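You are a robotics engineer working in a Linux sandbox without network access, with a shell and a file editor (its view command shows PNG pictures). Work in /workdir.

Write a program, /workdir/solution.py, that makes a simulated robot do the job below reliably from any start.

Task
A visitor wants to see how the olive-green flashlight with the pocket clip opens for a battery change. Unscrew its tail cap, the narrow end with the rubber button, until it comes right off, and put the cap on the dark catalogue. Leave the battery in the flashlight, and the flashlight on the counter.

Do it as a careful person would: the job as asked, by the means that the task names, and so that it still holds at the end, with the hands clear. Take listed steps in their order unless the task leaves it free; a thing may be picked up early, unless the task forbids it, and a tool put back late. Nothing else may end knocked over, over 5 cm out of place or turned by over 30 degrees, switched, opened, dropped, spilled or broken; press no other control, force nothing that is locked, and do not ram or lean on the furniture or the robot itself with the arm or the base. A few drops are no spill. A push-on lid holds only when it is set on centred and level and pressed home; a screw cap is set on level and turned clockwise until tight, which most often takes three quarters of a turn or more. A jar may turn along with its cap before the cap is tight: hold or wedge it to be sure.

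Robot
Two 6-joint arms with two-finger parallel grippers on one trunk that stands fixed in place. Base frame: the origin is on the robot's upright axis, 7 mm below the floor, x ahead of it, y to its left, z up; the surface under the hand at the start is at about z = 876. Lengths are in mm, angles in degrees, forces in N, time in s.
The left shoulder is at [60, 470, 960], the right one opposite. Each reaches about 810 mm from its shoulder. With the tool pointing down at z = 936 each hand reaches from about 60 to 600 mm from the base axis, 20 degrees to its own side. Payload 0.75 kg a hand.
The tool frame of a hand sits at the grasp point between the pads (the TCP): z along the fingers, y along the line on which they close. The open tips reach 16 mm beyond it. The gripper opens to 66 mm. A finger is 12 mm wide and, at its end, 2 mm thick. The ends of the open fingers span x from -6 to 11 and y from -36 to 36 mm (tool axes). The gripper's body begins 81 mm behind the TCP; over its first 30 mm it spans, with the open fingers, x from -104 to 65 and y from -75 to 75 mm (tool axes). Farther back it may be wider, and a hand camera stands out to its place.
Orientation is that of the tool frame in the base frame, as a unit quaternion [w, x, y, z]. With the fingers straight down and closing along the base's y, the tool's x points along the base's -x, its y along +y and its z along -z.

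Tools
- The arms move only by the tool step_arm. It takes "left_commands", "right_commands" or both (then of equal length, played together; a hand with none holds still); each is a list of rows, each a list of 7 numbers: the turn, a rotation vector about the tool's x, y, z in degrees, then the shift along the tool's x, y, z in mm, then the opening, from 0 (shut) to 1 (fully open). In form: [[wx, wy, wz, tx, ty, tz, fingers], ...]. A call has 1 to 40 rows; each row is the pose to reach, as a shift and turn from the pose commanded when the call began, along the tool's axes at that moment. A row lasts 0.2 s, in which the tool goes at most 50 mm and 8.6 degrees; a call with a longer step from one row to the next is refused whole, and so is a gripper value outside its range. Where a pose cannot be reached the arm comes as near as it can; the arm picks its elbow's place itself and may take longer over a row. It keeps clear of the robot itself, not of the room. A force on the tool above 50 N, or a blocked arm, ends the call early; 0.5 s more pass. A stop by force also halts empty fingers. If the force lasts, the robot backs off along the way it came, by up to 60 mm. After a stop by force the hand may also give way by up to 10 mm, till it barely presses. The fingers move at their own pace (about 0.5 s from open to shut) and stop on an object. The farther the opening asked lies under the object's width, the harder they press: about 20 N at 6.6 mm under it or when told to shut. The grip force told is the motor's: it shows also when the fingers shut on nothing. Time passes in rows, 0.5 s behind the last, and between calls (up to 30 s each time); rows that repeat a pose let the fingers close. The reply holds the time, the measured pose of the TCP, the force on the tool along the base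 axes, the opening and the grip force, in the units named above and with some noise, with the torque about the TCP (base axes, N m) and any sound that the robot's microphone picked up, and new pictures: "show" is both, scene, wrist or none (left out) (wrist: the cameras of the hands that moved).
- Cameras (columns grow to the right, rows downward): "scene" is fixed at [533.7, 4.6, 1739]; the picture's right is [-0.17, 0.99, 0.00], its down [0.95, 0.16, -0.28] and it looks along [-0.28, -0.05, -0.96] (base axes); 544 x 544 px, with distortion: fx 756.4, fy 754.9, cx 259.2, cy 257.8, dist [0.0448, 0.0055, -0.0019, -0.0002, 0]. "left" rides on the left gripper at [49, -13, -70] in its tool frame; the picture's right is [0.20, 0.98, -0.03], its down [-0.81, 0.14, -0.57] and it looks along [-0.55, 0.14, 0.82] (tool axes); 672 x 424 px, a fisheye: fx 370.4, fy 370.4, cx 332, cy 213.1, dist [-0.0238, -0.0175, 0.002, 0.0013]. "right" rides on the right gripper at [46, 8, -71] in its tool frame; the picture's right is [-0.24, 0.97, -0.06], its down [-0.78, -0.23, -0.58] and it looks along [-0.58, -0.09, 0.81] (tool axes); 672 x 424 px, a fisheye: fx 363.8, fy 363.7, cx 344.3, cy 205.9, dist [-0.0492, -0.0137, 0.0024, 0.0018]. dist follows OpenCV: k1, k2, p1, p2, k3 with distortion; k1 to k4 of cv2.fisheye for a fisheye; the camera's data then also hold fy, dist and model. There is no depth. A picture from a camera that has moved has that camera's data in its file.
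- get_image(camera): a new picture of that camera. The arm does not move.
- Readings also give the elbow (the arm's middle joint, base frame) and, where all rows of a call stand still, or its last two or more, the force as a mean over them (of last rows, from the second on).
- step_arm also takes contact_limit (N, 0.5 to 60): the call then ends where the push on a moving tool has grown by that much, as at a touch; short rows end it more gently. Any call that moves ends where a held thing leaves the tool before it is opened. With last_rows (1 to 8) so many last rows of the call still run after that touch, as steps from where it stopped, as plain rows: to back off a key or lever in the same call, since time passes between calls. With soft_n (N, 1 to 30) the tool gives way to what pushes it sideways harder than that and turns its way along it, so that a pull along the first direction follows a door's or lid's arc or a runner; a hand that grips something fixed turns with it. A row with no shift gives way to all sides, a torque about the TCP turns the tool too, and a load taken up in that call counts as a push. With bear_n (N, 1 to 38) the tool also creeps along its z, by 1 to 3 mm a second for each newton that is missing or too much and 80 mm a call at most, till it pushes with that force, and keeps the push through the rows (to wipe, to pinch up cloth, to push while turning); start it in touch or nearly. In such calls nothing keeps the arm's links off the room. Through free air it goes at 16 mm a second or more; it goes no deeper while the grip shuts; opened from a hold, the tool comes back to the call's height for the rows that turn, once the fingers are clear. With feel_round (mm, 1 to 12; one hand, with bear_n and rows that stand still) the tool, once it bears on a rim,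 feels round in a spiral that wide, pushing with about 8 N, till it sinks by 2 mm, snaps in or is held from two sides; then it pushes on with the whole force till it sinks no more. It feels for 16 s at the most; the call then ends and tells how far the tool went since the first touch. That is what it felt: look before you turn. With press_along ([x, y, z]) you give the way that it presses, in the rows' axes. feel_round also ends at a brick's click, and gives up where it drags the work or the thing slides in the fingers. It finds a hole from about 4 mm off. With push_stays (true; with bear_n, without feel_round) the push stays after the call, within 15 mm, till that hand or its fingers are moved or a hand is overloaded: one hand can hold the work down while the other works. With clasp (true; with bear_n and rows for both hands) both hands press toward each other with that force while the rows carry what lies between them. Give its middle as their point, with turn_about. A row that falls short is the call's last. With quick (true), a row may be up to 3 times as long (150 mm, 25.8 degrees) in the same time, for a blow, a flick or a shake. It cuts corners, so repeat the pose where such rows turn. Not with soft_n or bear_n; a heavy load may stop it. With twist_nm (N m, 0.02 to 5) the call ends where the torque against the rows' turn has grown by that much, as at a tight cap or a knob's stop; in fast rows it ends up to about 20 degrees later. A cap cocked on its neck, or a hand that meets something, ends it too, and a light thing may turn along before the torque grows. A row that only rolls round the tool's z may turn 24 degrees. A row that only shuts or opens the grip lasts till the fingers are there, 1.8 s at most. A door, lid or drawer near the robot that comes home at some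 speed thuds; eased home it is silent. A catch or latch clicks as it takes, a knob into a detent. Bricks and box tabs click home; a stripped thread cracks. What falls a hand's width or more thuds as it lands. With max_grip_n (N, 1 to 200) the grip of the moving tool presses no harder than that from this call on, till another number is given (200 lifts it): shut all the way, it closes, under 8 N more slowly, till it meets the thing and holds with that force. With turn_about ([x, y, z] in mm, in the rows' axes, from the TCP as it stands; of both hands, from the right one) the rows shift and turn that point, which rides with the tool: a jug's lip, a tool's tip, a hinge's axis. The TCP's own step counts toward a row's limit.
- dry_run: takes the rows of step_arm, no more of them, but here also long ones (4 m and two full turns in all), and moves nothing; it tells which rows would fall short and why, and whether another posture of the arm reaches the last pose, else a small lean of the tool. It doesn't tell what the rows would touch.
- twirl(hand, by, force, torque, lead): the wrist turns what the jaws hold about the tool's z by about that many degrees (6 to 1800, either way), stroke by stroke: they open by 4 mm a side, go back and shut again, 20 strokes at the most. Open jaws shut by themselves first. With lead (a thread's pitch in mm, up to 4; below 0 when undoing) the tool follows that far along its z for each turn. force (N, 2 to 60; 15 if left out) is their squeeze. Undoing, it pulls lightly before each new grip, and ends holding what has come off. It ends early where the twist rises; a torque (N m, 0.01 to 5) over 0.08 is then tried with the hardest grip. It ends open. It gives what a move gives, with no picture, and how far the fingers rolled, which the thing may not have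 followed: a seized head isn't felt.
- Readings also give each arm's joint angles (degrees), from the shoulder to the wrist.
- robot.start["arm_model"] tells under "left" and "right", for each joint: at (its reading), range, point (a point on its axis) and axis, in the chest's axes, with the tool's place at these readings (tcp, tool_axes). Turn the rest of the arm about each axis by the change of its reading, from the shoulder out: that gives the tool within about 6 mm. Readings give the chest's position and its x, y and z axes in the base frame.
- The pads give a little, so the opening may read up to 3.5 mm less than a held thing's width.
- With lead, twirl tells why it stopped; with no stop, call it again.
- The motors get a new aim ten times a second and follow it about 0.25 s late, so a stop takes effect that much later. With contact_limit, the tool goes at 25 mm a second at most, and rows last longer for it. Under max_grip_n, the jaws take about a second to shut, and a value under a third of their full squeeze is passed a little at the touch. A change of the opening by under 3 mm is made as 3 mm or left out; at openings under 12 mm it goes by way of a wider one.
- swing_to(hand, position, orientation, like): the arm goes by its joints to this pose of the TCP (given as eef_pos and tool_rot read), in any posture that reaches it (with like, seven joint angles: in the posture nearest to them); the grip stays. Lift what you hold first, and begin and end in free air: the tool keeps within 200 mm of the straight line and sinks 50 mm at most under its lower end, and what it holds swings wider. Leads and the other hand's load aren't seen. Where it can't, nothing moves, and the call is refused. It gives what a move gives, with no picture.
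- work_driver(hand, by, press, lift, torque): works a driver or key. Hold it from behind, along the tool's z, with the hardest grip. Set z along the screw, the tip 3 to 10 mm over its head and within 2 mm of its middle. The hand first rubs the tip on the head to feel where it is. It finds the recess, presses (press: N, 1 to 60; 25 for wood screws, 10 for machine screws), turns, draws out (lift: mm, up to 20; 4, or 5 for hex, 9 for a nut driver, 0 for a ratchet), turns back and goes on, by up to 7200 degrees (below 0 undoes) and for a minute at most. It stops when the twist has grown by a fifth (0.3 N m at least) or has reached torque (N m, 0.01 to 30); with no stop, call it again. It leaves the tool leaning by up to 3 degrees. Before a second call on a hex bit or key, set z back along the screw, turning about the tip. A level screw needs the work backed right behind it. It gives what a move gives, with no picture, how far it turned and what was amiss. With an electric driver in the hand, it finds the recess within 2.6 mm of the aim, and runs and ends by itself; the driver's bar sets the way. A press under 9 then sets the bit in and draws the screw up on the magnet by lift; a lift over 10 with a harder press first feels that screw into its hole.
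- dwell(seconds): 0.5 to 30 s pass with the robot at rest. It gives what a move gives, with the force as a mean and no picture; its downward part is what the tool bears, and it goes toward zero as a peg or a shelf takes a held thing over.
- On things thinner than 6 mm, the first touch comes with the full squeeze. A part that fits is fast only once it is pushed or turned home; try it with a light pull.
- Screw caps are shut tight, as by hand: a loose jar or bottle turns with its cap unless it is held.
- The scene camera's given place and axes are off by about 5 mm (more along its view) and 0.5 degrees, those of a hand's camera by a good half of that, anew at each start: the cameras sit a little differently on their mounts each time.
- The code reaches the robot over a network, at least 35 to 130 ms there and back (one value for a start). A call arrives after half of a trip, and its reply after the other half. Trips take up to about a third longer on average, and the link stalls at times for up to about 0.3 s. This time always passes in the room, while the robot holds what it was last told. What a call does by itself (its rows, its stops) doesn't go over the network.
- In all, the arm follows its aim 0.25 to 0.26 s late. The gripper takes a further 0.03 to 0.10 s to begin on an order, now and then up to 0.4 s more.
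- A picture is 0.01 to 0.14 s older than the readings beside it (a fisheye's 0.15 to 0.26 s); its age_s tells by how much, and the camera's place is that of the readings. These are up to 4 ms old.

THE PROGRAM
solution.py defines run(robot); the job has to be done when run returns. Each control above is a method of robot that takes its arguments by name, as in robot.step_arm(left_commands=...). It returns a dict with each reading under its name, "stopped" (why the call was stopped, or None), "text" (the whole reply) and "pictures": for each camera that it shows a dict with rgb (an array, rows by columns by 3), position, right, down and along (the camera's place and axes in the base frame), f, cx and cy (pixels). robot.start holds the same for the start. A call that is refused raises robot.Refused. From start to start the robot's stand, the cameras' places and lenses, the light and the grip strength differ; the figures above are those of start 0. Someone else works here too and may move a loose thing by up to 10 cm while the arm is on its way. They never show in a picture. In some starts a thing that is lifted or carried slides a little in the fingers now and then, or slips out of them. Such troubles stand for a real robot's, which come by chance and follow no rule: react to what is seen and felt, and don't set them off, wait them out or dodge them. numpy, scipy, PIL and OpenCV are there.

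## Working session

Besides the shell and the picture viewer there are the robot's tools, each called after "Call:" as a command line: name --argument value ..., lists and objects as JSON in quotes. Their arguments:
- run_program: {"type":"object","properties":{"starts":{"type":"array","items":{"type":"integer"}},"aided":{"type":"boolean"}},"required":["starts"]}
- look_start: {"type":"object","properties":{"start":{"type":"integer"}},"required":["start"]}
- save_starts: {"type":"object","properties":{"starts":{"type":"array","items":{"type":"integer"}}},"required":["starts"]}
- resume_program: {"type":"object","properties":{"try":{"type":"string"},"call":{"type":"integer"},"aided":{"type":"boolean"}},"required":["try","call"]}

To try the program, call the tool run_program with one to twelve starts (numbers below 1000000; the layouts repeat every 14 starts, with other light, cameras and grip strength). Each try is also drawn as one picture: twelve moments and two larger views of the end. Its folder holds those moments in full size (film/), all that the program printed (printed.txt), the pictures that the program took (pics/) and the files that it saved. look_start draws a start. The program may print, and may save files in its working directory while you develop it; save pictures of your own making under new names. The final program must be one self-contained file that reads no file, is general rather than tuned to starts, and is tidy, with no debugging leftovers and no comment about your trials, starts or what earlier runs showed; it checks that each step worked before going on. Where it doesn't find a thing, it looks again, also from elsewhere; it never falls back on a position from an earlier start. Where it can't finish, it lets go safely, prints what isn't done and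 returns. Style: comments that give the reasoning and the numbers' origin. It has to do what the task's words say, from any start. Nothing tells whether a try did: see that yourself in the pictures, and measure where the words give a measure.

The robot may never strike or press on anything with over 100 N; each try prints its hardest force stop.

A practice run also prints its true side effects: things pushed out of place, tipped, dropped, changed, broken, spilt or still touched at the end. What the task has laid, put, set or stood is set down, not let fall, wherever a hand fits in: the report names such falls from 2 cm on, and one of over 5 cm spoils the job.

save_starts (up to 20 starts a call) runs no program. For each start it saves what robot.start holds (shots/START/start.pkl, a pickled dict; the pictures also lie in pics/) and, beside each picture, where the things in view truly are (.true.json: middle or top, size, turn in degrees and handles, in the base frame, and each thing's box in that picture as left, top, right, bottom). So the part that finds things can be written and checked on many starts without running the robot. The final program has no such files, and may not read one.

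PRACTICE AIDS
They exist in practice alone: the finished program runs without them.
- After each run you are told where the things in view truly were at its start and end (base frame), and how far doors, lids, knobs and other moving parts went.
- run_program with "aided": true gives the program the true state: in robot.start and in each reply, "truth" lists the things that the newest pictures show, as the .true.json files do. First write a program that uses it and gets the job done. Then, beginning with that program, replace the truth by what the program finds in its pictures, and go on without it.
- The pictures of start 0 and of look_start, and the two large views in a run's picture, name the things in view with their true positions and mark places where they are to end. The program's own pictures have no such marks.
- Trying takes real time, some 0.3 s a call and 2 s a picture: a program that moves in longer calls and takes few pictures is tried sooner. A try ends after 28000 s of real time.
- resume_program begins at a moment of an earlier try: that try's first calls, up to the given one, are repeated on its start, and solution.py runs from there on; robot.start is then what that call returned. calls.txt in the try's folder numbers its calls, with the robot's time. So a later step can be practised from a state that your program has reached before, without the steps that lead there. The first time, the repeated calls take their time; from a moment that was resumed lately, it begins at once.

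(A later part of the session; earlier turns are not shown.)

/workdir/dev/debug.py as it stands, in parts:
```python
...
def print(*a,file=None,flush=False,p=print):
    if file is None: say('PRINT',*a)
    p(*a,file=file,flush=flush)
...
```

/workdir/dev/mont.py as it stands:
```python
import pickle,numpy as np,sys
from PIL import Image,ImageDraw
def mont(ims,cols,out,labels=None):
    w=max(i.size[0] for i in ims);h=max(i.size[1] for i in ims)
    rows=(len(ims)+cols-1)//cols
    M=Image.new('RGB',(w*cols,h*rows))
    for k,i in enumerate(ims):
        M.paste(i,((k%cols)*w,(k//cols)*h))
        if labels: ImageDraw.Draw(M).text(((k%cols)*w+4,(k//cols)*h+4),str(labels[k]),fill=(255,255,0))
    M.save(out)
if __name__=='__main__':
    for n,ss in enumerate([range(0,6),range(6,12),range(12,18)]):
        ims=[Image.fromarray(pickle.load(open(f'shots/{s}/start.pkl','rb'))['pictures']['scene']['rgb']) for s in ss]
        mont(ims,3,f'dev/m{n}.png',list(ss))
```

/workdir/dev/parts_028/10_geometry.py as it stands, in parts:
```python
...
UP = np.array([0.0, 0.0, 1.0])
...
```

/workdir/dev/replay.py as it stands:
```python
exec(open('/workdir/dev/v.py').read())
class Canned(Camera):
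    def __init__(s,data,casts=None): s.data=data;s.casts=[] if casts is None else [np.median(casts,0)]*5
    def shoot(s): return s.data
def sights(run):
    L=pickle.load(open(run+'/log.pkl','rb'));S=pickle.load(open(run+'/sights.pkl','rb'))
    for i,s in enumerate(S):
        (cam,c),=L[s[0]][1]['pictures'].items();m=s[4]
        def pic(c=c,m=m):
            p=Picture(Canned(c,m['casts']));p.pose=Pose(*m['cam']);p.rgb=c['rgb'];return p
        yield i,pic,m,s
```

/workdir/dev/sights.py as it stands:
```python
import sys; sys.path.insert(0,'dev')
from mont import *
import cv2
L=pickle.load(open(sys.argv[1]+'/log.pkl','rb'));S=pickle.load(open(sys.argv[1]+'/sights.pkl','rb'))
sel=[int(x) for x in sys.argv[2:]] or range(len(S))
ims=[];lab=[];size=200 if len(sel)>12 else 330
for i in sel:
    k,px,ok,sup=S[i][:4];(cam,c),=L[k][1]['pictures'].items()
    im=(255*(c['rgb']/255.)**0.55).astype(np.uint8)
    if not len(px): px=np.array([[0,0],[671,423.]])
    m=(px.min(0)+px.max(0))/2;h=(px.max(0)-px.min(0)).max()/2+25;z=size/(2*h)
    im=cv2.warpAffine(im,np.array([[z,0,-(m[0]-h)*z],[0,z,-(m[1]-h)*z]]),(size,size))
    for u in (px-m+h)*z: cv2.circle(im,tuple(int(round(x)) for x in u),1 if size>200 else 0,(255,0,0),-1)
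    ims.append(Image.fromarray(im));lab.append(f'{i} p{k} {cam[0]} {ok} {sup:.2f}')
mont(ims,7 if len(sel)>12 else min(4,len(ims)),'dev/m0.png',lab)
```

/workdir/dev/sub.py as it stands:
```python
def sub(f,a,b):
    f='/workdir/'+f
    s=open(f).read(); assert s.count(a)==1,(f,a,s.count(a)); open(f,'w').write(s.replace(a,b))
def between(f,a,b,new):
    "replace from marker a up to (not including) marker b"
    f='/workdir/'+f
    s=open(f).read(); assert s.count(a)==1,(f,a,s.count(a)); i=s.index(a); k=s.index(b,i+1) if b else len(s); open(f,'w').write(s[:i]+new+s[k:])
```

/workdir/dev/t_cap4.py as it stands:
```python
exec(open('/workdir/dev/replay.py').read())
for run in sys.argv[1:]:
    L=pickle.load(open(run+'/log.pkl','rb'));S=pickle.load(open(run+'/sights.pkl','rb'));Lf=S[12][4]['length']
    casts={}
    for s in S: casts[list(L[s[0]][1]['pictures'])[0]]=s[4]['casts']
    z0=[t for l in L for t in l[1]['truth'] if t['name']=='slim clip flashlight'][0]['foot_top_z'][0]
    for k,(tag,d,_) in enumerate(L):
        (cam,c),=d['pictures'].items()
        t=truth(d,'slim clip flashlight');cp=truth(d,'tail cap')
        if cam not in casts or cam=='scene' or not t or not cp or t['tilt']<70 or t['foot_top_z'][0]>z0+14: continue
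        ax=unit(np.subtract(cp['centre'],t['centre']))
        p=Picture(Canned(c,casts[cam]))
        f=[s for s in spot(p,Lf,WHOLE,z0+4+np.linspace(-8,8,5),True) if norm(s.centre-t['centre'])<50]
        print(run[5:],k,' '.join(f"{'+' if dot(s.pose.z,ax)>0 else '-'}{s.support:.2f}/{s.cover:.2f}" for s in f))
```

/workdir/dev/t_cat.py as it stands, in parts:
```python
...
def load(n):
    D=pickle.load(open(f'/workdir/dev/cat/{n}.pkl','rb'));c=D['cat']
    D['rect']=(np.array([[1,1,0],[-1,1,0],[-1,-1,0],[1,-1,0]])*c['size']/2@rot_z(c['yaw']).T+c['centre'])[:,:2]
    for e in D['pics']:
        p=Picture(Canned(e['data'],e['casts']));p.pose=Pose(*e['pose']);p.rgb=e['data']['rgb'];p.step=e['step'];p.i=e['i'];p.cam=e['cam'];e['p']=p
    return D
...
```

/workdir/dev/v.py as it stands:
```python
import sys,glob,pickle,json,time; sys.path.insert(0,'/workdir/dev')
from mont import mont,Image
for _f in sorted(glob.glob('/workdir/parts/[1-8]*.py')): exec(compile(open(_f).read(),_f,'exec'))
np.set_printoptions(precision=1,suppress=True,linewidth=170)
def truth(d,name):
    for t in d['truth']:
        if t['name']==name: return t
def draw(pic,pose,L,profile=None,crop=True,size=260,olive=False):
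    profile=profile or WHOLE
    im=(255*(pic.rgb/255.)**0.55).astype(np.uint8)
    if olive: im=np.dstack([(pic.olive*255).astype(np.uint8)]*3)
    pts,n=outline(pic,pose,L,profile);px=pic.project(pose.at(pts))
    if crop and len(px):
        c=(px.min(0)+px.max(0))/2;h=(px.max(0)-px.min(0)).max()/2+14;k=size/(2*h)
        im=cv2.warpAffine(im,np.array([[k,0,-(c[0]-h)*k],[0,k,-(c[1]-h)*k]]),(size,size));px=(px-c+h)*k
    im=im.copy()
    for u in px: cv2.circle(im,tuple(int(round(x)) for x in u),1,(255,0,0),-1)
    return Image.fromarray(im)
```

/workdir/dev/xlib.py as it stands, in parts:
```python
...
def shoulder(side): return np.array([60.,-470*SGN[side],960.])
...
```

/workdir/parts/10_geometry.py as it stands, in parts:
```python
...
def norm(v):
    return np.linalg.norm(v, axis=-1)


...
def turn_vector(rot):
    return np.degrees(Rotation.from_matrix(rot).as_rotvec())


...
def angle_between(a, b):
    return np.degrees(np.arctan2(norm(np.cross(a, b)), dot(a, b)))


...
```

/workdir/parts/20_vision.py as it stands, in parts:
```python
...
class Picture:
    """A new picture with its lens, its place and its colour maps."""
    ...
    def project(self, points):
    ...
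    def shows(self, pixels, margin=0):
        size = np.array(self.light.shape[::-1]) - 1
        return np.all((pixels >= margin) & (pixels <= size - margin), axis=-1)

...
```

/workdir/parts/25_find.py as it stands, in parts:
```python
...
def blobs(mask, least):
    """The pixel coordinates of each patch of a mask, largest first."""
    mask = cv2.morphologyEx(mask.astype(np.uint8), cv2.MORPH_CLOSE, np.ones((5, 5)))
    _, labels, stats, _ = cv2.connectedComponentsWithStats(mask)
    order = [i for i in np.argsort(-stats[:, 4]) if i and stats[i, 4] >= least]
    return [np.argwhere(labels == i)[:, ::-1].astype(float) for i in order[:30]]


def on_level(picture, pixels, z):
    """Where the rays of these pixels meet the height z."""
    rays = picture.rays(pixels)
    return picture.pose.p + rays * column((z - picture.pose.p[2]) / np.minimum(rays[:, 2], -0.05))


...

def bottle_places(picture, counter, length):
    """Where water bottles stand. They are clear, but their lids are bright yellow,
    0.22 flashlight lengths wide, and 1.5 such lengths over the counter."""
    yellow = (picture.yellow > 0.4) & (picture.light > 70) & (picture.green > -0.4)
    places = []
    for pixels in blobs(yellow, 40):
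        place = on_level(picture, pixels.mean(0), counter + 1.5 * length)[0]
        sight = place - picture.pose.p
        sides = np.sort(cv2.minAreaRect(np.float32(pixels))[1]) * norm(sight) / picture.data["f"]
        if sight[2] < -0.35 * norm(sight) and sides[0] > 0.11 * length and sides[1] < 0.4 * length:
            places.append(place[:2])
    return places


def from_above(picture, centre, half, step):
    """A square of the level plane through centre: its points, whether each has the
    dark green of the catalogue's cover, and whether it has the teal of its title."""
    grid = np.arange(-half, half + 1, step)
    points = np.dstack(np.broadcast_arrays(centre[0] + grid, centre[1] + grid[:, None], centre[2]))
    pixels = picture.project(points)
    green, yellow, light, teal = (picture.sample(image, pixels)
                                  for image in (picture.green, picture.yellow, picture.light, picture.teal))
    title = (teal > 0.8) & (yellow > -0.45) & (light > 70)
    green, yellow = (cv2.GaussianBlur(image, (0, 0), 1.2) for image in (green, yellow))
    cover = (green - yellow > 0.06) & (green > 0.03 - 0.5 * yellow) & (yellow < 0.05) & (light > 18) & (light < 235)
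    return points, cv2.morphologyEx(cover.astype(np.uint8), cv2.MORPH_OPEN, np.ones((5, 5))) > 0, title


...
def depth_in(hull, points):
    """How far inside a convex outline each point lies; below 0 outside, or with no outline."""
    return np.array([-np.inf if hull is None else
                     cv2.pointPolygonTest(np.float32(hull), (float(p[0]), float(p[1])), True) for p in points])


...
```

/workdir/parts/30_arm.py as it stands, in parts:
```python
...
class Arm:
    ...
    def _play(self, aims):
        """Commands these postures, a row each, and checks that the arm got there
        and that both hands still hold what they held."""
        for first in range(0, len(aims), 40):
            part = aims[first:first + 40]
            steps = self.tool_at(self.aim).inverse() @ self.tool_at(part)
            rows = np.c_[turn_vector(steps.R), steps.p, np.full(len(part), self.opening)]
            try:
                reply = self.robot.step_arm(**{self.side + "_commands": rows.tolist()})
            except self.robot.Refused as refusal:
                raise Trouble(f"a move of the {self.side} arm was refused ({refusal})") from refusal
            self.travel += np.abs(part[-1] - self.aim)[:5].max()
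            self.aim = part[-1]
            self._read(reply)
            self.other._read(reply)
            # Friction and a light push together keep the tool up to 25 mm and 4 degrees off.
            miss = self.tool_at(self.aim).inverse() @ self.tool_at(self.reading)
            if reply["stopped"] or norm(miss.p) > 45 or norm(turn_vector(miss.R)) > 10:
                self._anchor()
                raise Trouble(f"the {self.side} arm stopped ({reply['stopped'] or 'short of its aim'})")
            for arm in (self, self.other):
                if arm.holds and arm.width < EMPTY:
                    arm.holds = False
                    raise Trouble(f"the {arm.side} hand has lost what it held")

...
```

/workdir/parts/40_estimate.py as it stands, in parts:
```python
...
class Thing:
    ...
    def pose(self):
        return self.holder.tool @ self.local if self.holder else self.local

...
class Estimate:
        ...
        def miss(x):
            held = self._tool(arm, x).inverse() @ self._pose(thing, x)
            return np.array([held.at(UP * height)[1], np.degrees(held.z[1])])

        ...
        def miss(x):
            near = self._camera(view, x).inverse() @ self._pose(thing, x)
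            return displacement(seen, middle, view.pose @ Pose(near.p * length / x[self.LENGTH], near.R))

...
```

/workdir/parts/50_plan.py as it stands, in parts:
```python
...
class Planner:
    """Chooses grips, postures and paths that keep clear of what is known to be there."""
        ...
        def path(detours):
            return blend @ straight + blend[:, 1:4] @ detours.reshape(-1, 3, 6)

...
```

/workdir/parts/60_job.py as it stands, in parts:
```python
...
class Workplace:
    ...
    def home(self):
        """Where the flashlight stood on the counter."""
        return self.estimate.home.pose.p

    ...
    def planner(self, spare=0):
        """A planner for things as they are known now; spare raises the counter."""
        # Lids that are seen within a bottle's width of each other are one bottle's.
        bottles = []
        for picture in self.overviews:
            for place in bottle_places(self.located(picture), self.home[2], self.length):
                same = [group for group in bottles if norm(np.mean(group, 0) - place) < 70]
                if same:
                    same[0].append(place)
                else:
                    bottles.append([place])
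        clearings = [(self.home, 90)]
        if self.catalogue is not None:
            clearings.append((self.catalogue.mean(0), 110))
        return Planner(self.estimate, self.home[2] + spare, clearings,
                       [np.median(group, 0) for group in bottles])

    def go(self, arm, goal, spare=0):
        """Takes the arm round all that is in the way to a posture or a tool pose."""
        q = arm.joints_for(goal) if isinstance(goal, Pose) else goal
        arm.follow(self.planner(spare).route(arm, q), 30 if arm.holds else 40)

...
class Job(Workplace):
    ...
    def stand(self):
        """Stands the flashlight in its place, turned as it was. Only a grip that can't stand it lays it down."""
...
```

View /workdir/runs/035_start5006/film.png

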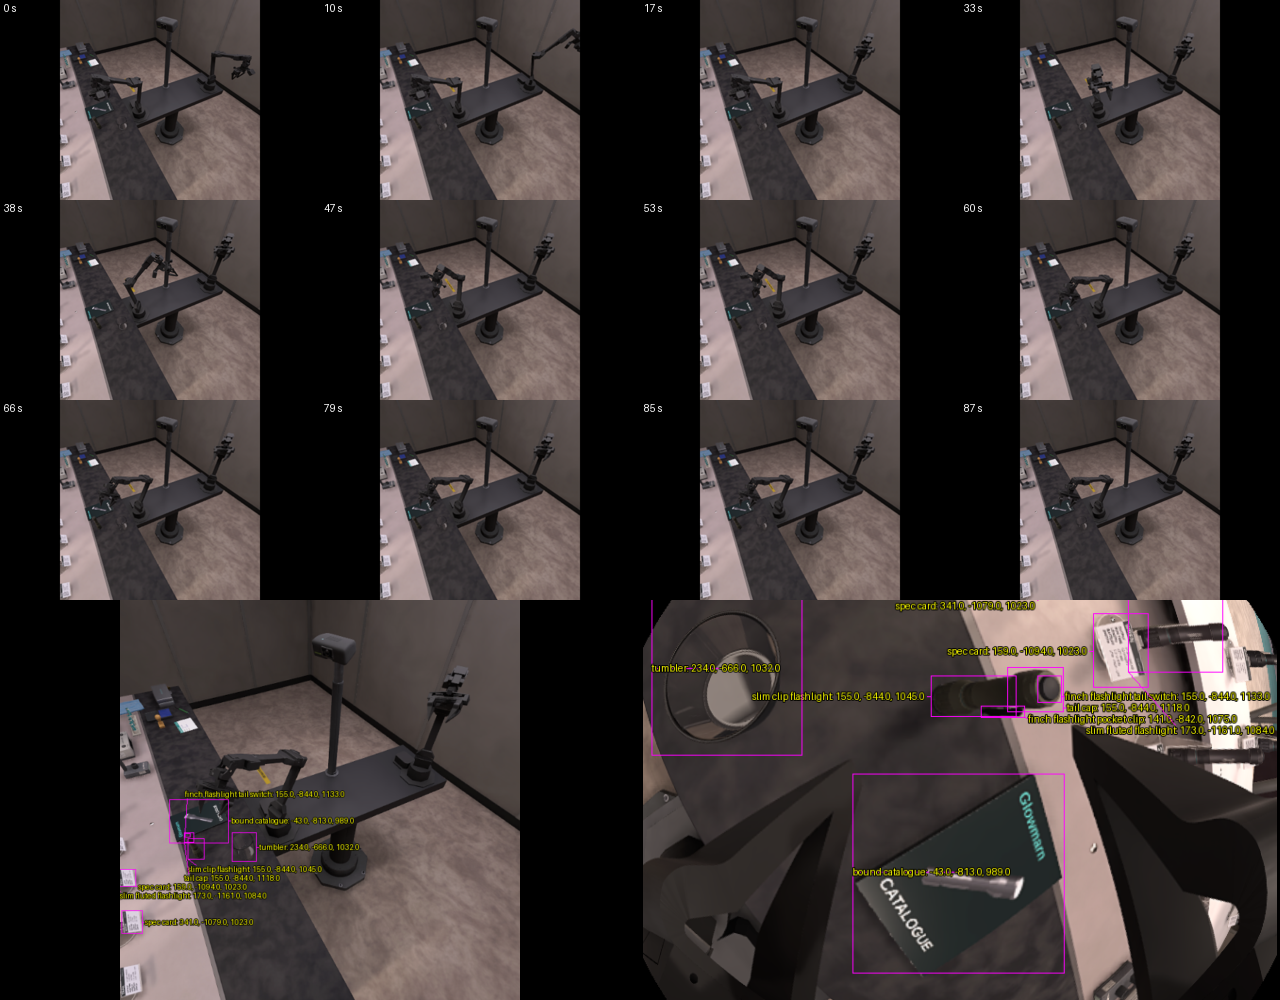

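```bash
cd /workdir && cat > dev/t_bottle.py <<'EOF'
# false bottles: yellow blobs taken for lids with no true lid within 80 mm
exec(open('/workdir/dev/replay.py').read())
ims=[];lab=[];nt=nf=0
for run in sys.argv[1:]:
    L=pickle.load(open(run+'/log.pkl','rb'));S=pickle.load(open(run+'/sights.pkl','rb'))
    T=[t for l in L for t in l[1].get('truth',[])]
    fl=[t for t in T if t['name']=='slim clip flashlight']
    if not fl or not S: continue
    z0=fl[0]['foot_top_z'][0];Lf=fl[0]['size'][2]/.825
    lids=np.array([t['centre'][:2] for t in T if t['name'] in('lid','water bottle')]+[[9e9,0]])
    cams={}
    for k,(tag,d,_) in enumerate(L[:S[min(1,len(S)-1)][0]+1]):
        (cam,c),=d['pictures'].items()
        C=cams.setdefault(cam,Canned(c));C.data=c;p=Picture(C)
        for b in bottle_places(p,z0,Lf):
            if min(norm(b-[60,470]),norm(b-[60,-470]))>850: continue
            if norm(lids-b).min()<80: nt+=1;continue
            nf+=1
            m=p.project(np.r_[b,z0+1.5*Lf]);h=70;z=170/(2*h);A=np.array([[z,0,-(m[0]-h)*z],[0,z,-(m[1]-h)*z]])
            ims.append(Image.fromarray(cv2.warpAffine(c['rgb'],A,(170,170))));lab.append(f"{run[5:8]}_{run[14:]} {k}{cam[0]} {b.round().astype(int)}")
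print('true',nt,'false',nf)
if ims: mont(ims[:40],8,'/workdir/dev/m0.png',lab)
EOF
time OMP_NUM_THREADS=1 python3 dev/t_bottle.py runs/035_start* runs/032_start* runs/02[4-6]_start* && echo ok
```

```text
true 213 false 59
ok
real	0m15.706s
user	0m14.582s
sys	0m1.069s
```

View /workdir/dev/m0.png

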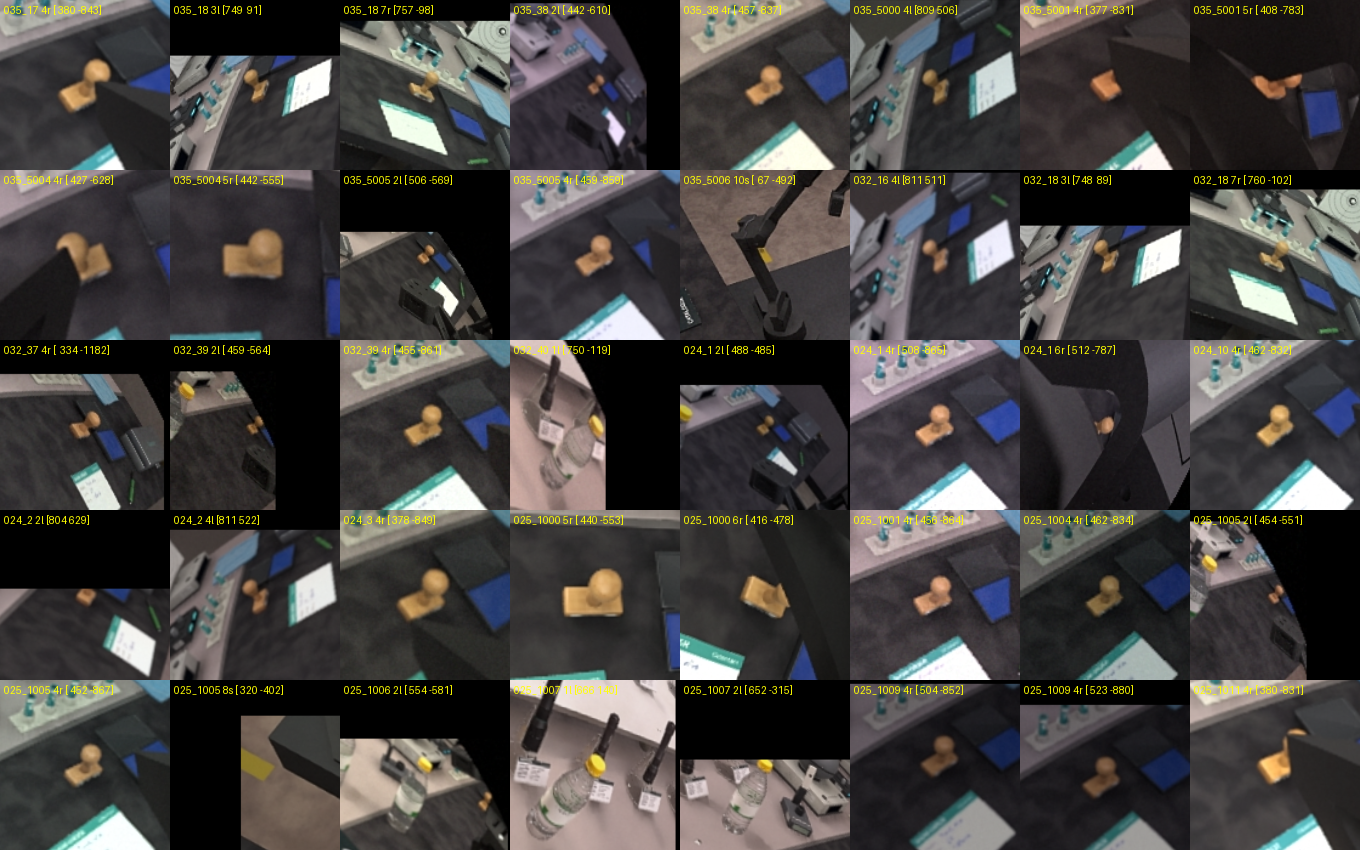

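```bash
cd /workdir && cat > dev/t_bottle2.py <<'EOF'
exec(open('/workdir/dev/replay.py').read())
from collections import Counter
ct,cf=Counter(),Counter();unseen=[];feat=[]
for run in sys.argv[1:]:
    try: L=pickle.load(open(run+'/log.pkl','rb'));S=pickle.load(open(run+'/sights.pkl','rb'))
    except Exception: continue
    T=[t for l in L for t in l[1].get('truth',[])]
    fl=[t for t in T if t['name']=='slim clip flashlight'];cat=[t for t in T if t['name']=='bound catalogue']
    if not fl or len(S)<2: continue
    z0=fl[0]['foot_top_z'][0];Lf=fl[0]['size'][2]/.825;home=np.array(fl[0]['centre'][:2]);cc=np.array(cat[0]['centre'][:2])
    lids=np.unique(np.array([t['centre'][:2] for t in T if t['name'] in('lid','water bottle')]+[[9e4,0]]),axis=0)
    cams={};pics=[];groups=[]
    for k,(tag,d,_) in enumerate(L[:S[1][0]+1]):
        (cam,c),=d['pictures'].items()
        C=cams.setdefault(cam,Canned(c));C.data=c;p=Picture(C);pics.append(p)
        for b in bottle_places(p,z0,Lf):
            same=[g for g in groups if norm(np.mean(g,0)-b)<70]
            same[0].append(b) if same else groups.append([b])
    def inframe(b):
        P=np.r_[b,z0+1.5*Lf]
        return sum(bool(p.shows(p.project(P),15)) and angle_between(p.pose.p-P,UP)<69 and angle_between(P-p.pose.p,p.pose.z)<50 for p in pics)
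    near=lambda b:min(norm(b-home),norm(b-cc))
    for g in groups:
        b=np.median(g,0)
        if norm(lids-b).min()<80:
            if near(b)<300:
                ct[len(g)]+=1
                if len(g)<2: print('true once',run[5:],b.round(),inframe(b),round(near(b)))
        elif near(b)<400 or b[0]<350 and abs(b[1])<700: print('false',run[5:],b.round(),len(g),inframe(b),round(near(b)))
    for b in lids:
        if near(b)<300 and not any(norm(np.median(g,0)-b)<80 for g in groups): print('unseen',run[5:],b,inframe(b),round(near(b)))
print(sorted(ct.items()))
EOF
time OMP_NUM_THREADS=1 python3 dev/t_bottle2.py runs/03[0125]_start* runs/02[3-8]_start* | sort | cut -c1-100 | tail -50
```

```text
[(1, 13), (2, 12), (3, 32), (4, 32), (5, 5), (6, 2), (7, 2), (8, 4)]
false 024_start1 [ 488. -485.] 1 4 345
false 025_start1005 [ 320. -402.] 1 2 317
false 025_start1005 [ 454. -551.] 1 3 399
false 025_start1006 [ 554. -581.] 1 3 361
false 025_start1007 [ 652. -315.] 1 3 180
false 026_start2003 [ 555. -218.] 2 5 78
false 026_start2014 [ 217. -379.] 1 1 305
false 026_start2014 [ 567. -602.] 1 3 385
false 030_start29 [ 495. -492.] 1 4 352
false 031_start40 [ 748. -124.] 1 2 209
false 032_start40 [ 750. -119.] 1 2 210
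false 035_start5006 [  67. -492.] 1 1 340
true once 025_start1006 [ 500. -502.] 3 275
true once 025_start1006 [639. -99.] 6 98
true once 025_start1007 [751.  81.] 3 257
true once 025_start1012 [272. 850.] 3 174
true once 026_start2014 [ 743. -117.] 1 202
true once 026_start2015 [754.  78.] 2 258
true once 027_start18 [268. 857.] 3 180
true once 030_start18 [268. 857.] 3 180
true once 031_start18 [268. 857.] 3 180
true once 031_start40 [ 501. -495.] 4 269
true once 032_start18 [268. 857.] 3 180
true once 032_start40 [ 500. -495.] 4 269
true once 035_start18 [268. 857.] 3 180
real	0m25.052s
user	0m23.509s
sys	0m1.478s
```

```bash
cd /workdir && cat > dev/t_bottle3.py <<'EOF'
# features of all yellow blobs: true lids against the rest
exec(open('/workdir/dev/replay.py').read())
rows=[]
for run in sys.argv[1:]:
    try: L=pickle.load(open(run+'/log.pkl','rb'));S=pickle.load(open(run+'/sights.pkl','rb'))
    except Exception: continue
    T=[t for l in L for t in l[1].get('truth',[])]
    fl=[t for t in T if t['name']=='slim clip flashlight']
    if not fl or len(S)<2: continue
    z0=fl[0]['foot_top_z'][0];Lf=fl[0]['size'][2]/.825
    lids=np.unique(np.array([t['centre'] for t in T if t['name']=='lid']+[[9e4,0,9e4]]),axis=0)
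    cams={}
    for k,(tag,d,_) in enumerate(L[:S[1][0]+1]):
        (cam,c),=d['pictures'].items()
        C=cams.setdefault(cam,Canned(c));C.data=c;p=Picture(C)
        yellow=(p.yellow>0.4)&(p.light>70)&(p.green>-0.4)
        for px in blobs(yellow,40):
            place=on_level(p,px.mean(0),z0+1.5*Lf)[0];sight=place-p.pose.p
            if sight[2]>-0.35*norm(sight): continue
            sides=np.sort(cv2.minAreaRect(np.float32(px))[1])*norm(sight)/p.data['f']/Lf
            i=tuple(px.astype(int).T[::-1]);m=np.zeros(p.light.shape,np.uint8);m[i]=1
            ring=(cv2.dilate(m,np.ones((19,19)))>0)&~(cv2.dilate(m,np.ones((9,9)))>0)
            fl_=on_level(p,px.mean(0),7)[0]
            mm=px.mean(0);h=50;z=120/(2*h);A=np.array([[z,0,-(mm[0]-h)*z],[0,z,-(mm[1]-h)*z]])
            rows.append(dict(run=run[5:],k=k,cam=cam,true=angle_between(lids-p.pose.p,sight).min()<5,place=place,floor=fl_,sides=sides,y=np.median(p.yellow[i]),g=np.median(p.green[i]),l=np.median(p.light[i]),
              ry=np.percentile(p.yellow[ring],75),rg=np.percentile(p.green[ring],25),carpet=np.mean((p.yellow[ring]>0.08)&(p.green[ring]<-0.08)&(p.light[ring]>35)),edge=not p.shows(px,2).all(),im=cv2.warpAffine(c['rgb'],A,(120,120))))
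pickle.dump(rows,open('/workdir/dev/yellow.pkl','wb'));print(len(rows))
EOF
OMP_NUM_THREADS=1 python3 dev/t_bottle3.py runs/03[0125]_start* runs/02[3-8]_start*; cat > /tmp/g.py <<'EOF'
import pickle,numpy as np,sys
sys.path.insert(0,'dev');from mont import *
R=pickle.load(open('dev/yellow.pkl','rb'))
ok=lambda r:r['sides'][0]>.11 and r['sides'][1]<.4
tape=[r for r in R if not r['true'] and r['carpet']>0.25]
for n,X in (('true',[r for r in R if r['true'] and ok(r)]),('carpet-ringed false',tape),('other false ok',[r for r in R if not r['true'] and r['carpet']<=0.25 and ok(r)])):
    print(n,len(X),sum(r['cam']=='scene' for r in X),'edge',sum(r['edge'] for r in X))
    for f in('y','g','l','carpet'): print('  ',f,np.percentile([r[f] for r in X],[0,2,10,50,90,98,100]).round(2))
X=[r for r in R if ok(r) and (r['carpet']>0.15 or not r['true'] and (r['g']>-0.2 or r['run'] in('026_start2003',)))][:50]
mont([Image.fromarray(r['im']) for r in X],10,'dev/m0.png',[f"{'T' if r['true'] else 'f'}{r['cam'][0]} c{r['carpet']:.2f} y{r['y']:.1f} {r['g']:.2f}" for r in X])
EOF
python3 /tmp/g.py
```

```text
754
true 351 55 edge 23
   y [0.46 0.57 0.62 0.8  1.11 1.41 1.57]
   g [-0.23 -0.19 -0.16 -0.1  -0.03  0.01  0.05]
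   l [ 89.22 109.6  122.92 148.67 186.34 195.82 210.9 ]
   carpet [0.   0.   0.   0.   0.01 0.05 0.19]
carpet-ringed false 101 11 edge 15
   y [0.42 0.46 0.55 0.78 0.91 0.94 1.11]
   g [-0.23 -0.19 -0.19 -0.11 -0.03  0.01  0.02]
   l [ 71.98  77.73  95.55 127.57 141.84 169.41 189.52]
   carpet [0.25 0.26 0.48 0.83 0.99 1.   1.  ]
other false ok 88 2 edge 5
   y [0.42 0.46 0.47 0.51 0.58 0.62 0.9 ]
   g [-0.29 -0.29 -0.28 -0.23 -0.2  -0.19 -0.11]
   l [ 78.88  90.15  94.45 114.89 140.68 155.39 165.1 ]
   carpet [0.   0.   0.   0.   0.01 0.07 0.13]
```

View /workdir/dev/m0.png

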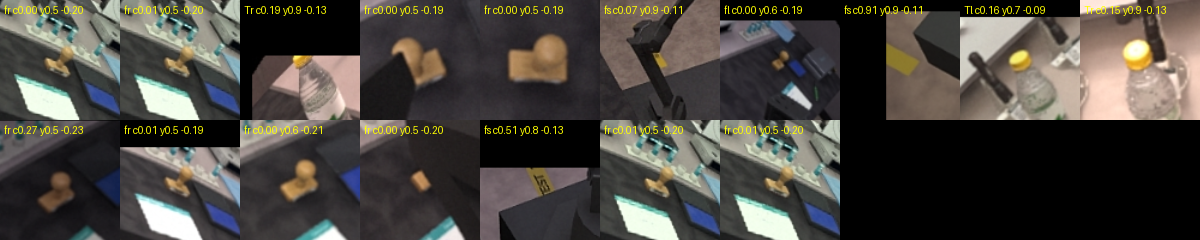

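```bash
cd /workdir && cmp solution.py dev/good3.py && echo same
```

```text
same
```

```bash
cd /workdir && cat > /tmp/g.py <<'EOF'
import pickle,numpy as np,sys
R=pickle.load(open('dev/yellow.pkl','rb'))
ok=lambda r:r['sides'][0]>.11 and r['sides'][1]<.4
for sc in (True,False):
    X=[r for r in R if (r['cam']=='scene')==sc]
    T=[r['sides'] for r in X if r['true']];print('scene' if sc else 'wrist','true',len(T),np.percentile(T,[0,2,5,10,25,50,90,100],axis=0).T.round(3))
    F=[r for r in X if not r['true'] and r['y']>0.68]
    print(' tape',len(F),np.sort([r['sides'][0] for r in F]).round(3)[-14:])
    print(' tape ok',[(r['run'],r['sides'].round(3),r['place'].round()) for r in F if ok(r)])
    print(' true small',[(r['sides'].round(2),r['edge']) for r in X if r['true'] and sc and r['sides'][0]<.17])
EOF
python3 /tmp/g.py
```

```text
scene true 56 [[0.031 0.141 0.201 0.226 0.241 0.254 0.298 0.314]
 [0.139 0.235 0.239 0.249 0.269 0.285 0.344 0.367]]
 tape 12 [0.139 0.15  0.155 0.158 0.158 0.158 0.196 0.198 0.198 0.203 0.213 0.225]
 tape ok [('035_start5006', array([0.15 , 0.307]), array([  67., -492., 1204.])), ('025_start1005', array([0.155, 0.284]), array([ 320., -402., 1099.])), ('026_start2014', array([0.139, 0.254]), array([ 217., -379., 1098.]))]
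 true small [(array([0.14, 0.3 ]), True), (array([0.03, 0.14]), True), (array([0.15, 0.28]), True)]
wrist true 318 [[0.052 0.079 0.104 0.127 0.179 0.215 0.235 0.25 ]
 [0.094 0.176 0.201 0.216 0.228 0.238 0.257 0.302]]
 tape 145 [0.105 0.105 0.106 0.106 0.106 0.107 0.107 0.109 0.109 0.112 0.113 0.114
 0.114 0.115]
 tape ok []
 true small []
```

```bash
cd /workdir && sed "s/for b in bottle_places(p,z0,Lf):/for b in bottle_places(p,z0,Lf)*(cam!='scene'):/" dev/t_bottle2.py > /tmp/h.py && OMP_NUM_THREADS=1 python3 /tmp/h.py runs/03[0125]_start* runs/02[3-8]_start* | sort | cut -c1-100 | grep -v "true once"; grep -a "lid\|bottle" runs/026_start2003/dbg.txt | head -2; python3 - <<'EOF'
import pickle
L=pickle.load(open('/workdir/runs/026_start2003/log.pkl','rb'))
print({(t['name'],tuple(t['centre'])) for l in L[:14] for t in l[1]['truth'] if t['centre'][0]<720 and -450<t['centre'][1]<100})
EOF
```

```text
[(1, 16), (2, 23), (3, 25), (4, 21), (5, 4), (6, 1), (7, 6)]
false 024_start1 [ 488. -485.] 1 4 345
false 025_start1005 [ 454. -551.] 1 3 399
false 025_start1006 [ 554. -581.] 1 3 361
false 025_start1007 [ 652. -315.] 1 3 180
false 026_start2003 [ 555. -218.] 2 5 78
false 026_start2014 [ 567. -602.] 1 3 385
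false 030_start29 [ 495. -492.] 1 4 352
false 031_start40 [ 748. -124.] 1 2 209
false 032_start40 [ 750. -119.] 1 2 210
unseen 025_start1012 [271. 856.] 3 178
unseen 027_start18 [271. 856.] 3 178
unseen 030_start18 [271. 856.] 3 178
unseen 031_start18 [271. 856.] 3 178
unseen 032_start18 [271. 856.] 3 178
unseen 035_start18 [271. 856.] 3 178
{('finch flashlight pocket clip', (580.0, 17.0, 948.0)), ('finch flashlight tail switch', (578.0, 30.0, 1000.0)), ('water bottle', (586.0, -335.0, 967.0)), ('lid', (586.0, -335.0, 1063.0)), ('slim clip flashlight', (578.0, 30.0, 921.0)), ('tail cap', (578.0, 30.0, 987.0)), ('bound catalogue', (536.0, -143.0, 871.0))}
```

```bash
cd /workdir && python3 - <<'EOF'
import pickle,numpy as np
R=pickle.load(open('dev/yellow.pkl','rb'))
ok=lambda r:r['sides'][0]>.11 and r['sides'][1]<.4
for t in (True,False):
    v=np.sort([r['g']/r['y'] for r in R if ok(r) and r['true']==t]).round(2);print(t,v[:8] if t else v[-8:])
exec(open('dev/sub.py').read())
between('parts/25_find.py',"def bottle_places(","def from_above(",'''def lid_places(picture, counter, length):
    """Where the lids of water bottles are. The bottles are clear, but their lids are
    bright yellow, 0.22 flashlight lengths wide, and 1.5 such lengths over the counter."""
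    # Pale wood is redder. Yellow tape on the floor looks narrower, the more so the lower the camera is.
    yellow = (picture.yellow > 0.4) & (picture.light > 70) & (picture.green > -0.31 * picture.yellow)
    least = 0.18 if picture.camera.name == "scene" else 0.12
    places = []
    for pixels in blobs(yellow, 40):
        place = on_level(picture, pixels.mean(0), counter + 1.5 * length)[0]
        sight = place - picture.pose.p
        sides = np.sort(cv2.minAreaRect(np.float32(pixels))[1]) * norm(sight) / picture.data["f"]
        if sight[2] < -0.35 * norm(sight) and sides[0] > least * length and sides[1] < 0.4 * length:
            places.append(place)
    return places


def bottle_places(pictures, counter, length):
    """Where water bottles stand. The view from most nearly overhead tells that best;
    a lid that another view shows in about the same direction is the same one."""
    lids = [(place, picture.pose.p) for picture in pictures for place in lid_places(picture, counter, length)]
    places = []
    for place, eye in sorted(lids, key=lambda lid: norm((lid[0] - lid[1])[:2])):
        if all(norm(place - known) > 70 and angle_between(place - eye, known - eye) > 6 for known in places):
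            places.append(place)
    return [place[:2] for place in places]


''')
between('parts/60_job.py',"        # Lids that are seen within a bottle's width","    def go(self",'''        # No bottle stands on the catalogue or on the robot; what seems to do so is something else, farther off.
        bottles = [place for place in bottle_places(map(self.located, self.overviews), self.home[2], self.length)
                   if depth_in(self.catalogue, [place])[0] < 0
                   and all(norm(place - arm.shoulder[:2]) > 170 for arm in self.arms)]
        clearings = [(self.home, 90)]
        if self.catalogue is not None:
            clearings.append((self.catalogue.mean(0), 110))
        return Planner(self.estimate, self.home[2] + spare, clearings, bottles)

''')
sub('parts/30_arm.py',"up to 25 mm and 4 degrees off","up to 45 mm and 5 degrees off")
sub('parts/30_arm.py',"norm(miss.p) > 45 or norm(turn_vector(miss.R)) > 10","norm(miss.p) > 75 or norm(turn_vector(miss.R)) > 12")
s=open('dev/t_bottle2.py').read()
s=s.replace("C.data=c;","C.data=c;C.name=cam;")
i=s.index("        for b in bottle_places");k=s.index("    def inframe")
s=s[:i]+"    groups=[[b] for b in bottle_places(pics,z0,Lf)]\n"+s[k:]
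s=s.replace("ct[len(g)]+=1","ct[int(norm(lids-b).min()//10*10)]+=1").replace("if len(g)<2:","if 0:")
open('dev/t_bottle2.py','w').write(s)
EOF
OMP_NUM_THREADS=1 python3 dev/t_bottle2.py runs/03[0125]_start* runs/02[3-8]_start* | sort | cut -c1-100
```

```text
True [-0.23 -0.22 -0.21 -0.21 -0.21 -0.21 -0.21 -0.2 ]
False [-0.36 -0.36 -0.36 -0.35 -0.31 -0.16 -0.12 -0.12]
[(0, 23), (10, 42), (20, 25), (30, 4), (40, 3)]
```

```bash
cd /workdir && grep -v "trace\|creep\|landing\|grip l" runs/035_start38/dbg.txt | sed -n '/\*\* DROP/,$p' | head -48 | cut -c1-140
```

```text
[46 84s] ** DROP [501.1 42.8 1003] [0.4 0.5 -0.8]
[48 88s] PRINT Mishap: the right hand has lost what it held.
[48 88s] RECOVER
[49 89s]   fingers l 66 -> 65.9 F [-0.7 5.4 -6.4]
[50 90s]   fingers r 0 -> 0.0 F [18.8 22.1 3]
[52 93s]   fingers r 44 -> 44.5 F [-9.2 -10 -5.1]
[54 98s]   fingers r 66 -> 65.9 F [-7.6 -7.7 -5.7]
[54 98s] FETCH
[54 98s] SEARCH
[55 101s]  go r [477 -36 1001] q [38 40 46 26 77 36]
[56 101s]   notice flashlight True [535 96 895] [-0.4 -0.9 0.2]
[57 105s]   fingers r 44 -> 44.2 F [-17.6 -12.4 -5.4]
[58 110s]  go r [505 33 955] q [45 42 56 19 43 150]
[59 110s]   see#8 r fla ok0 0.57/0.68 inn [7 3 3 -1 -1] L 131.3 tilt 78 err [11 17 5] 92
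[60 112s]   settle r [1.5 -0.4 0.2] q [44 43 55 21 43 148]
[62 115s]   see#9 r fla ok0 0.39/0.66 inn [-4 2 1 1 -1] L 131.3 tilt 77 err [7 19 6] 92
[64 118s]   see#10 r fla ok2 0.59/0.72 inn [6 -2 3 -3 0] L 131.3 tilt 77 err [12 18 8] 92
[65 120s]   settle r [-0.7 0.7 0.3] q [45 54 38 19 50 151]
[66 120s]   see#11 r fla ok2 0.68/0.73 inn [3 7 -1 0 1] L 131.4 tilt 78 err [16 25 7] 92
[66 120s] PRINT Mishap: the right hand can't reach that far.
[66 120s] RECOVER
[67 122s]   fingers l 66 -> 65.9 F [-0.8 5.1 -6.5]
[68 123s]   fingers r 44 -> 44.2 F [-19.9 -19.8 -2.4]
[70 125s]   fingers r 44 -> 44.2 F [-14.3 -13.4 -3.7]
[72 128s]   fingers r 66 -> 65.9 F [20.5 19.1 1.8]
[72 128s] FETCH
[72 128s] SEARCH
[73 131s]  go r [476 38 1022] q [49 34 59 9 43 126]
[74 131s]   see#12 r fla ok2 0.51/0.73 inn [-5 2 -9 5 -4] L 131.1 tilt 74 err [10 25 4] 92
[74 131s]   notice flashlight True [538 106 892] [-0.5 -0.8 0.3]
[75 135s]   fingers r 44 -> 44.2 F [15.2 16.1 1.7]
[76 138s]  go r [504 45 956] q [46 43 55 16 40 155]
[77 138s]   see#13 r fla ok0 0.56/0.65 inn [4 -2 -2 -3 1] L 131.1 tilt 75 err [13 23 2] 92
[78 139s]   settle r [0.3 0 -0.2] q [44 44 55 22 40 147]
[80 142s]   see#14 r fla ok1 0.41/0.65 inn [-1 3 -7 0 -1] L 131.1 tilt 75 err [14 25 -1] 92
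[82 145s]   see#15 r fla ok2 0.50/0.68 inn [3 -2 4 -1 -1] L 131.1 tilt 74 err [17 24 2] 92
[85 149s] PRINT Mishap: the right arm stopped (short of its aim).
[85 149s] RECOVER
[86 151s]   fingers l 66 -> 65.9 F [-0.5 5 -6.2]
[87 152s]   fingers r 44 -> 44.2 F [-2.6 -2.5 2.9]
[89 154s]   fingers r 44 -> 44.2 F [-18 -16.8 -0.4]
[91 157s]   fingers r 66 -> 65.9 F [18.4 17.6 -1.7]
[91 157s] FETCH
[91 157s] SEARCH
[92 160s]  go r [509 8 1007] q [40 35 63 38 41 128]
[93 160s]   see#16 r fla ok0 0.39/0.70 inn [-2 -2 2 -1 -1] L 131.3 tilt 74 err [18 24 2] 92
[93 160s]   notice flashlight True [546 105 891] [-0.4 -0.9 0.3]
[94 167s]  go r [344 -367 1405] q [20 -17 50 0 90 0]
```

```bash
cd /workdir && sed -i 's/^for run in sys.argv/_S=Sighting\nclass Sighting(_S):\n    def __init__(s,*a): _S.__init__(s,*a);ALL.append(s)\nfor run in sys.argv/; s/f=\[s for s in spot(p,Lf,WHOLE,z0+4+np.linspace(-8,8,5),True) if/ALL=[];spot(p,Lf,WHOLE,z0+4+np.linspace(-8,8,5),True);f=[s for s in ALL if/; s/{s.cover:.2f}"/{s.cover:.2f}@{angle_between(s.pose.z,UP):.0f}"/; s/print(run\[5:\],k,/print(run[5:],k,round(angle_between(t["centre"]-p.pose.p,ax)),/' dev/t_cap4.py && OMP_NUM_THREADS=1 python3 dev/t_cap4.py runs/035_start38 runs/031_start16 runs/030_start16 runs/028_start{15,16,20} | cut -c1-110 | head -50; python3 dev/sights.py runs/035_start38 8 10 12 16 && echo ok
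```

```text
035_start38 17 45 -0.31/0.54@81 +0.34/0.47@88
035_start38 18 61 -0.48/0.66@88 +0.60/0.70@87
035_start38 19 60 -0.36/0.60@90 +0.76/0.65@93
035_start38 20 62 -0.43/0.66@90 +0.60/0.70@89
035_start38 21 69 -0.66/0.73@84 +0.73/0.84@88
035_start38 22 67 +0.83/0.71@93 -0.43/0.70@92
035_start38 23 63 +0.54/0.68@88 -0.55/0.72@89
035_start38 24 60 +0.73/0.67@93 -0.44/0.65@89
035_start38 25 62 -0.66/0.71@83 +0.63/0.77@87
035_start38 26 60 +0.77/0.79@93 -0.40/0.82@82
035_start38 27 76 +0.86/0.83@95 -0.48/0.79@89
035_start38 28 61 -0.45/0.65@88 +0.51/0.65@83
035_start38 29 59 +0.75/0.73@93 -0.35/0.71@90
035_start38 30 63 -0.46/0.65@93 +0.66/0.70@90
035_start38 31 67 +0.81/0.81@89 -0.52/0.78@91
035_start38 32 59 +0.77/0.75@93 -0.42/0.83@81
035_start38 33 59 -0.39/0.62@89 +0.66/0.66@89
035_start38 34 61 +0.73/0.67@92 -0.43/0.63@90
035_start38 35 63 -0.59/0.68@85 +0.63/0.79@85
035_start38 36 68 -0.74/0.76@85 +0.72/0.84@91 +0.09/0.44@89
031_start16 20 50 +0.40/0.54@89 -0.36/0.51@90
031_start16 21 57 +0.85/0.72@97 -0.36/0.67@86
031_start16 22 57 +0.98/0.71@97 -0.38/0.72@83
031_start16 23 62 -0.27/0.76@87 +0.88/0.80@96
031_start16 24 59 +0.98/0.69@97 -0.49/0.71@84
031_start16 25 55 +0.92/0.65@96 -0.42/0.68@82 +0.71/0.61@94 -0.23/0.55@89
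030_start16 19 46 -0.34/0.56@83 +0.75/0.53@97
030_start16 21 43 -0.35/0.51@77 +0.59/0.45@94
030_start16 22 85 +0.86/0.80@95 -0.39/0.79@87
030_start16 23 67 +0.65/0.72@95 -0.24/0.71@87
030_start16 24 81 +0.84/0.80@95 -0.39/0.74@85
030_start16 25 88 +0.32/0.73@96 -0.16/0.58@88 -0.53/0.67@80 +0.96/0.86@95
028_start16 18 45 -0.37/0.56@81 +0.70/0.60@96
028_start16 19 66 +0.69/0.76@95 -0.32/0.71@86
028_start16 20 67 +0.71/0.79@95 -0.43/0.71@85
028_start16 21 74 +0.75/0.87@96 -0.40/0.79@78
028_start16 22 69 +0.72/0.84@97 -0.32/0.72@84
028_start16 23 71 +0.78/0.86@96 -0.39/0.79@79
028_start16 24 74 +0.77/0.85@95 -0.42/0.77@81
028_start16 25 70 +0.70/0.87@95 -0.42/0.78@78
028_start16 26 66 +0.73/0.80@95 -0.34/0.72@84
ok
```

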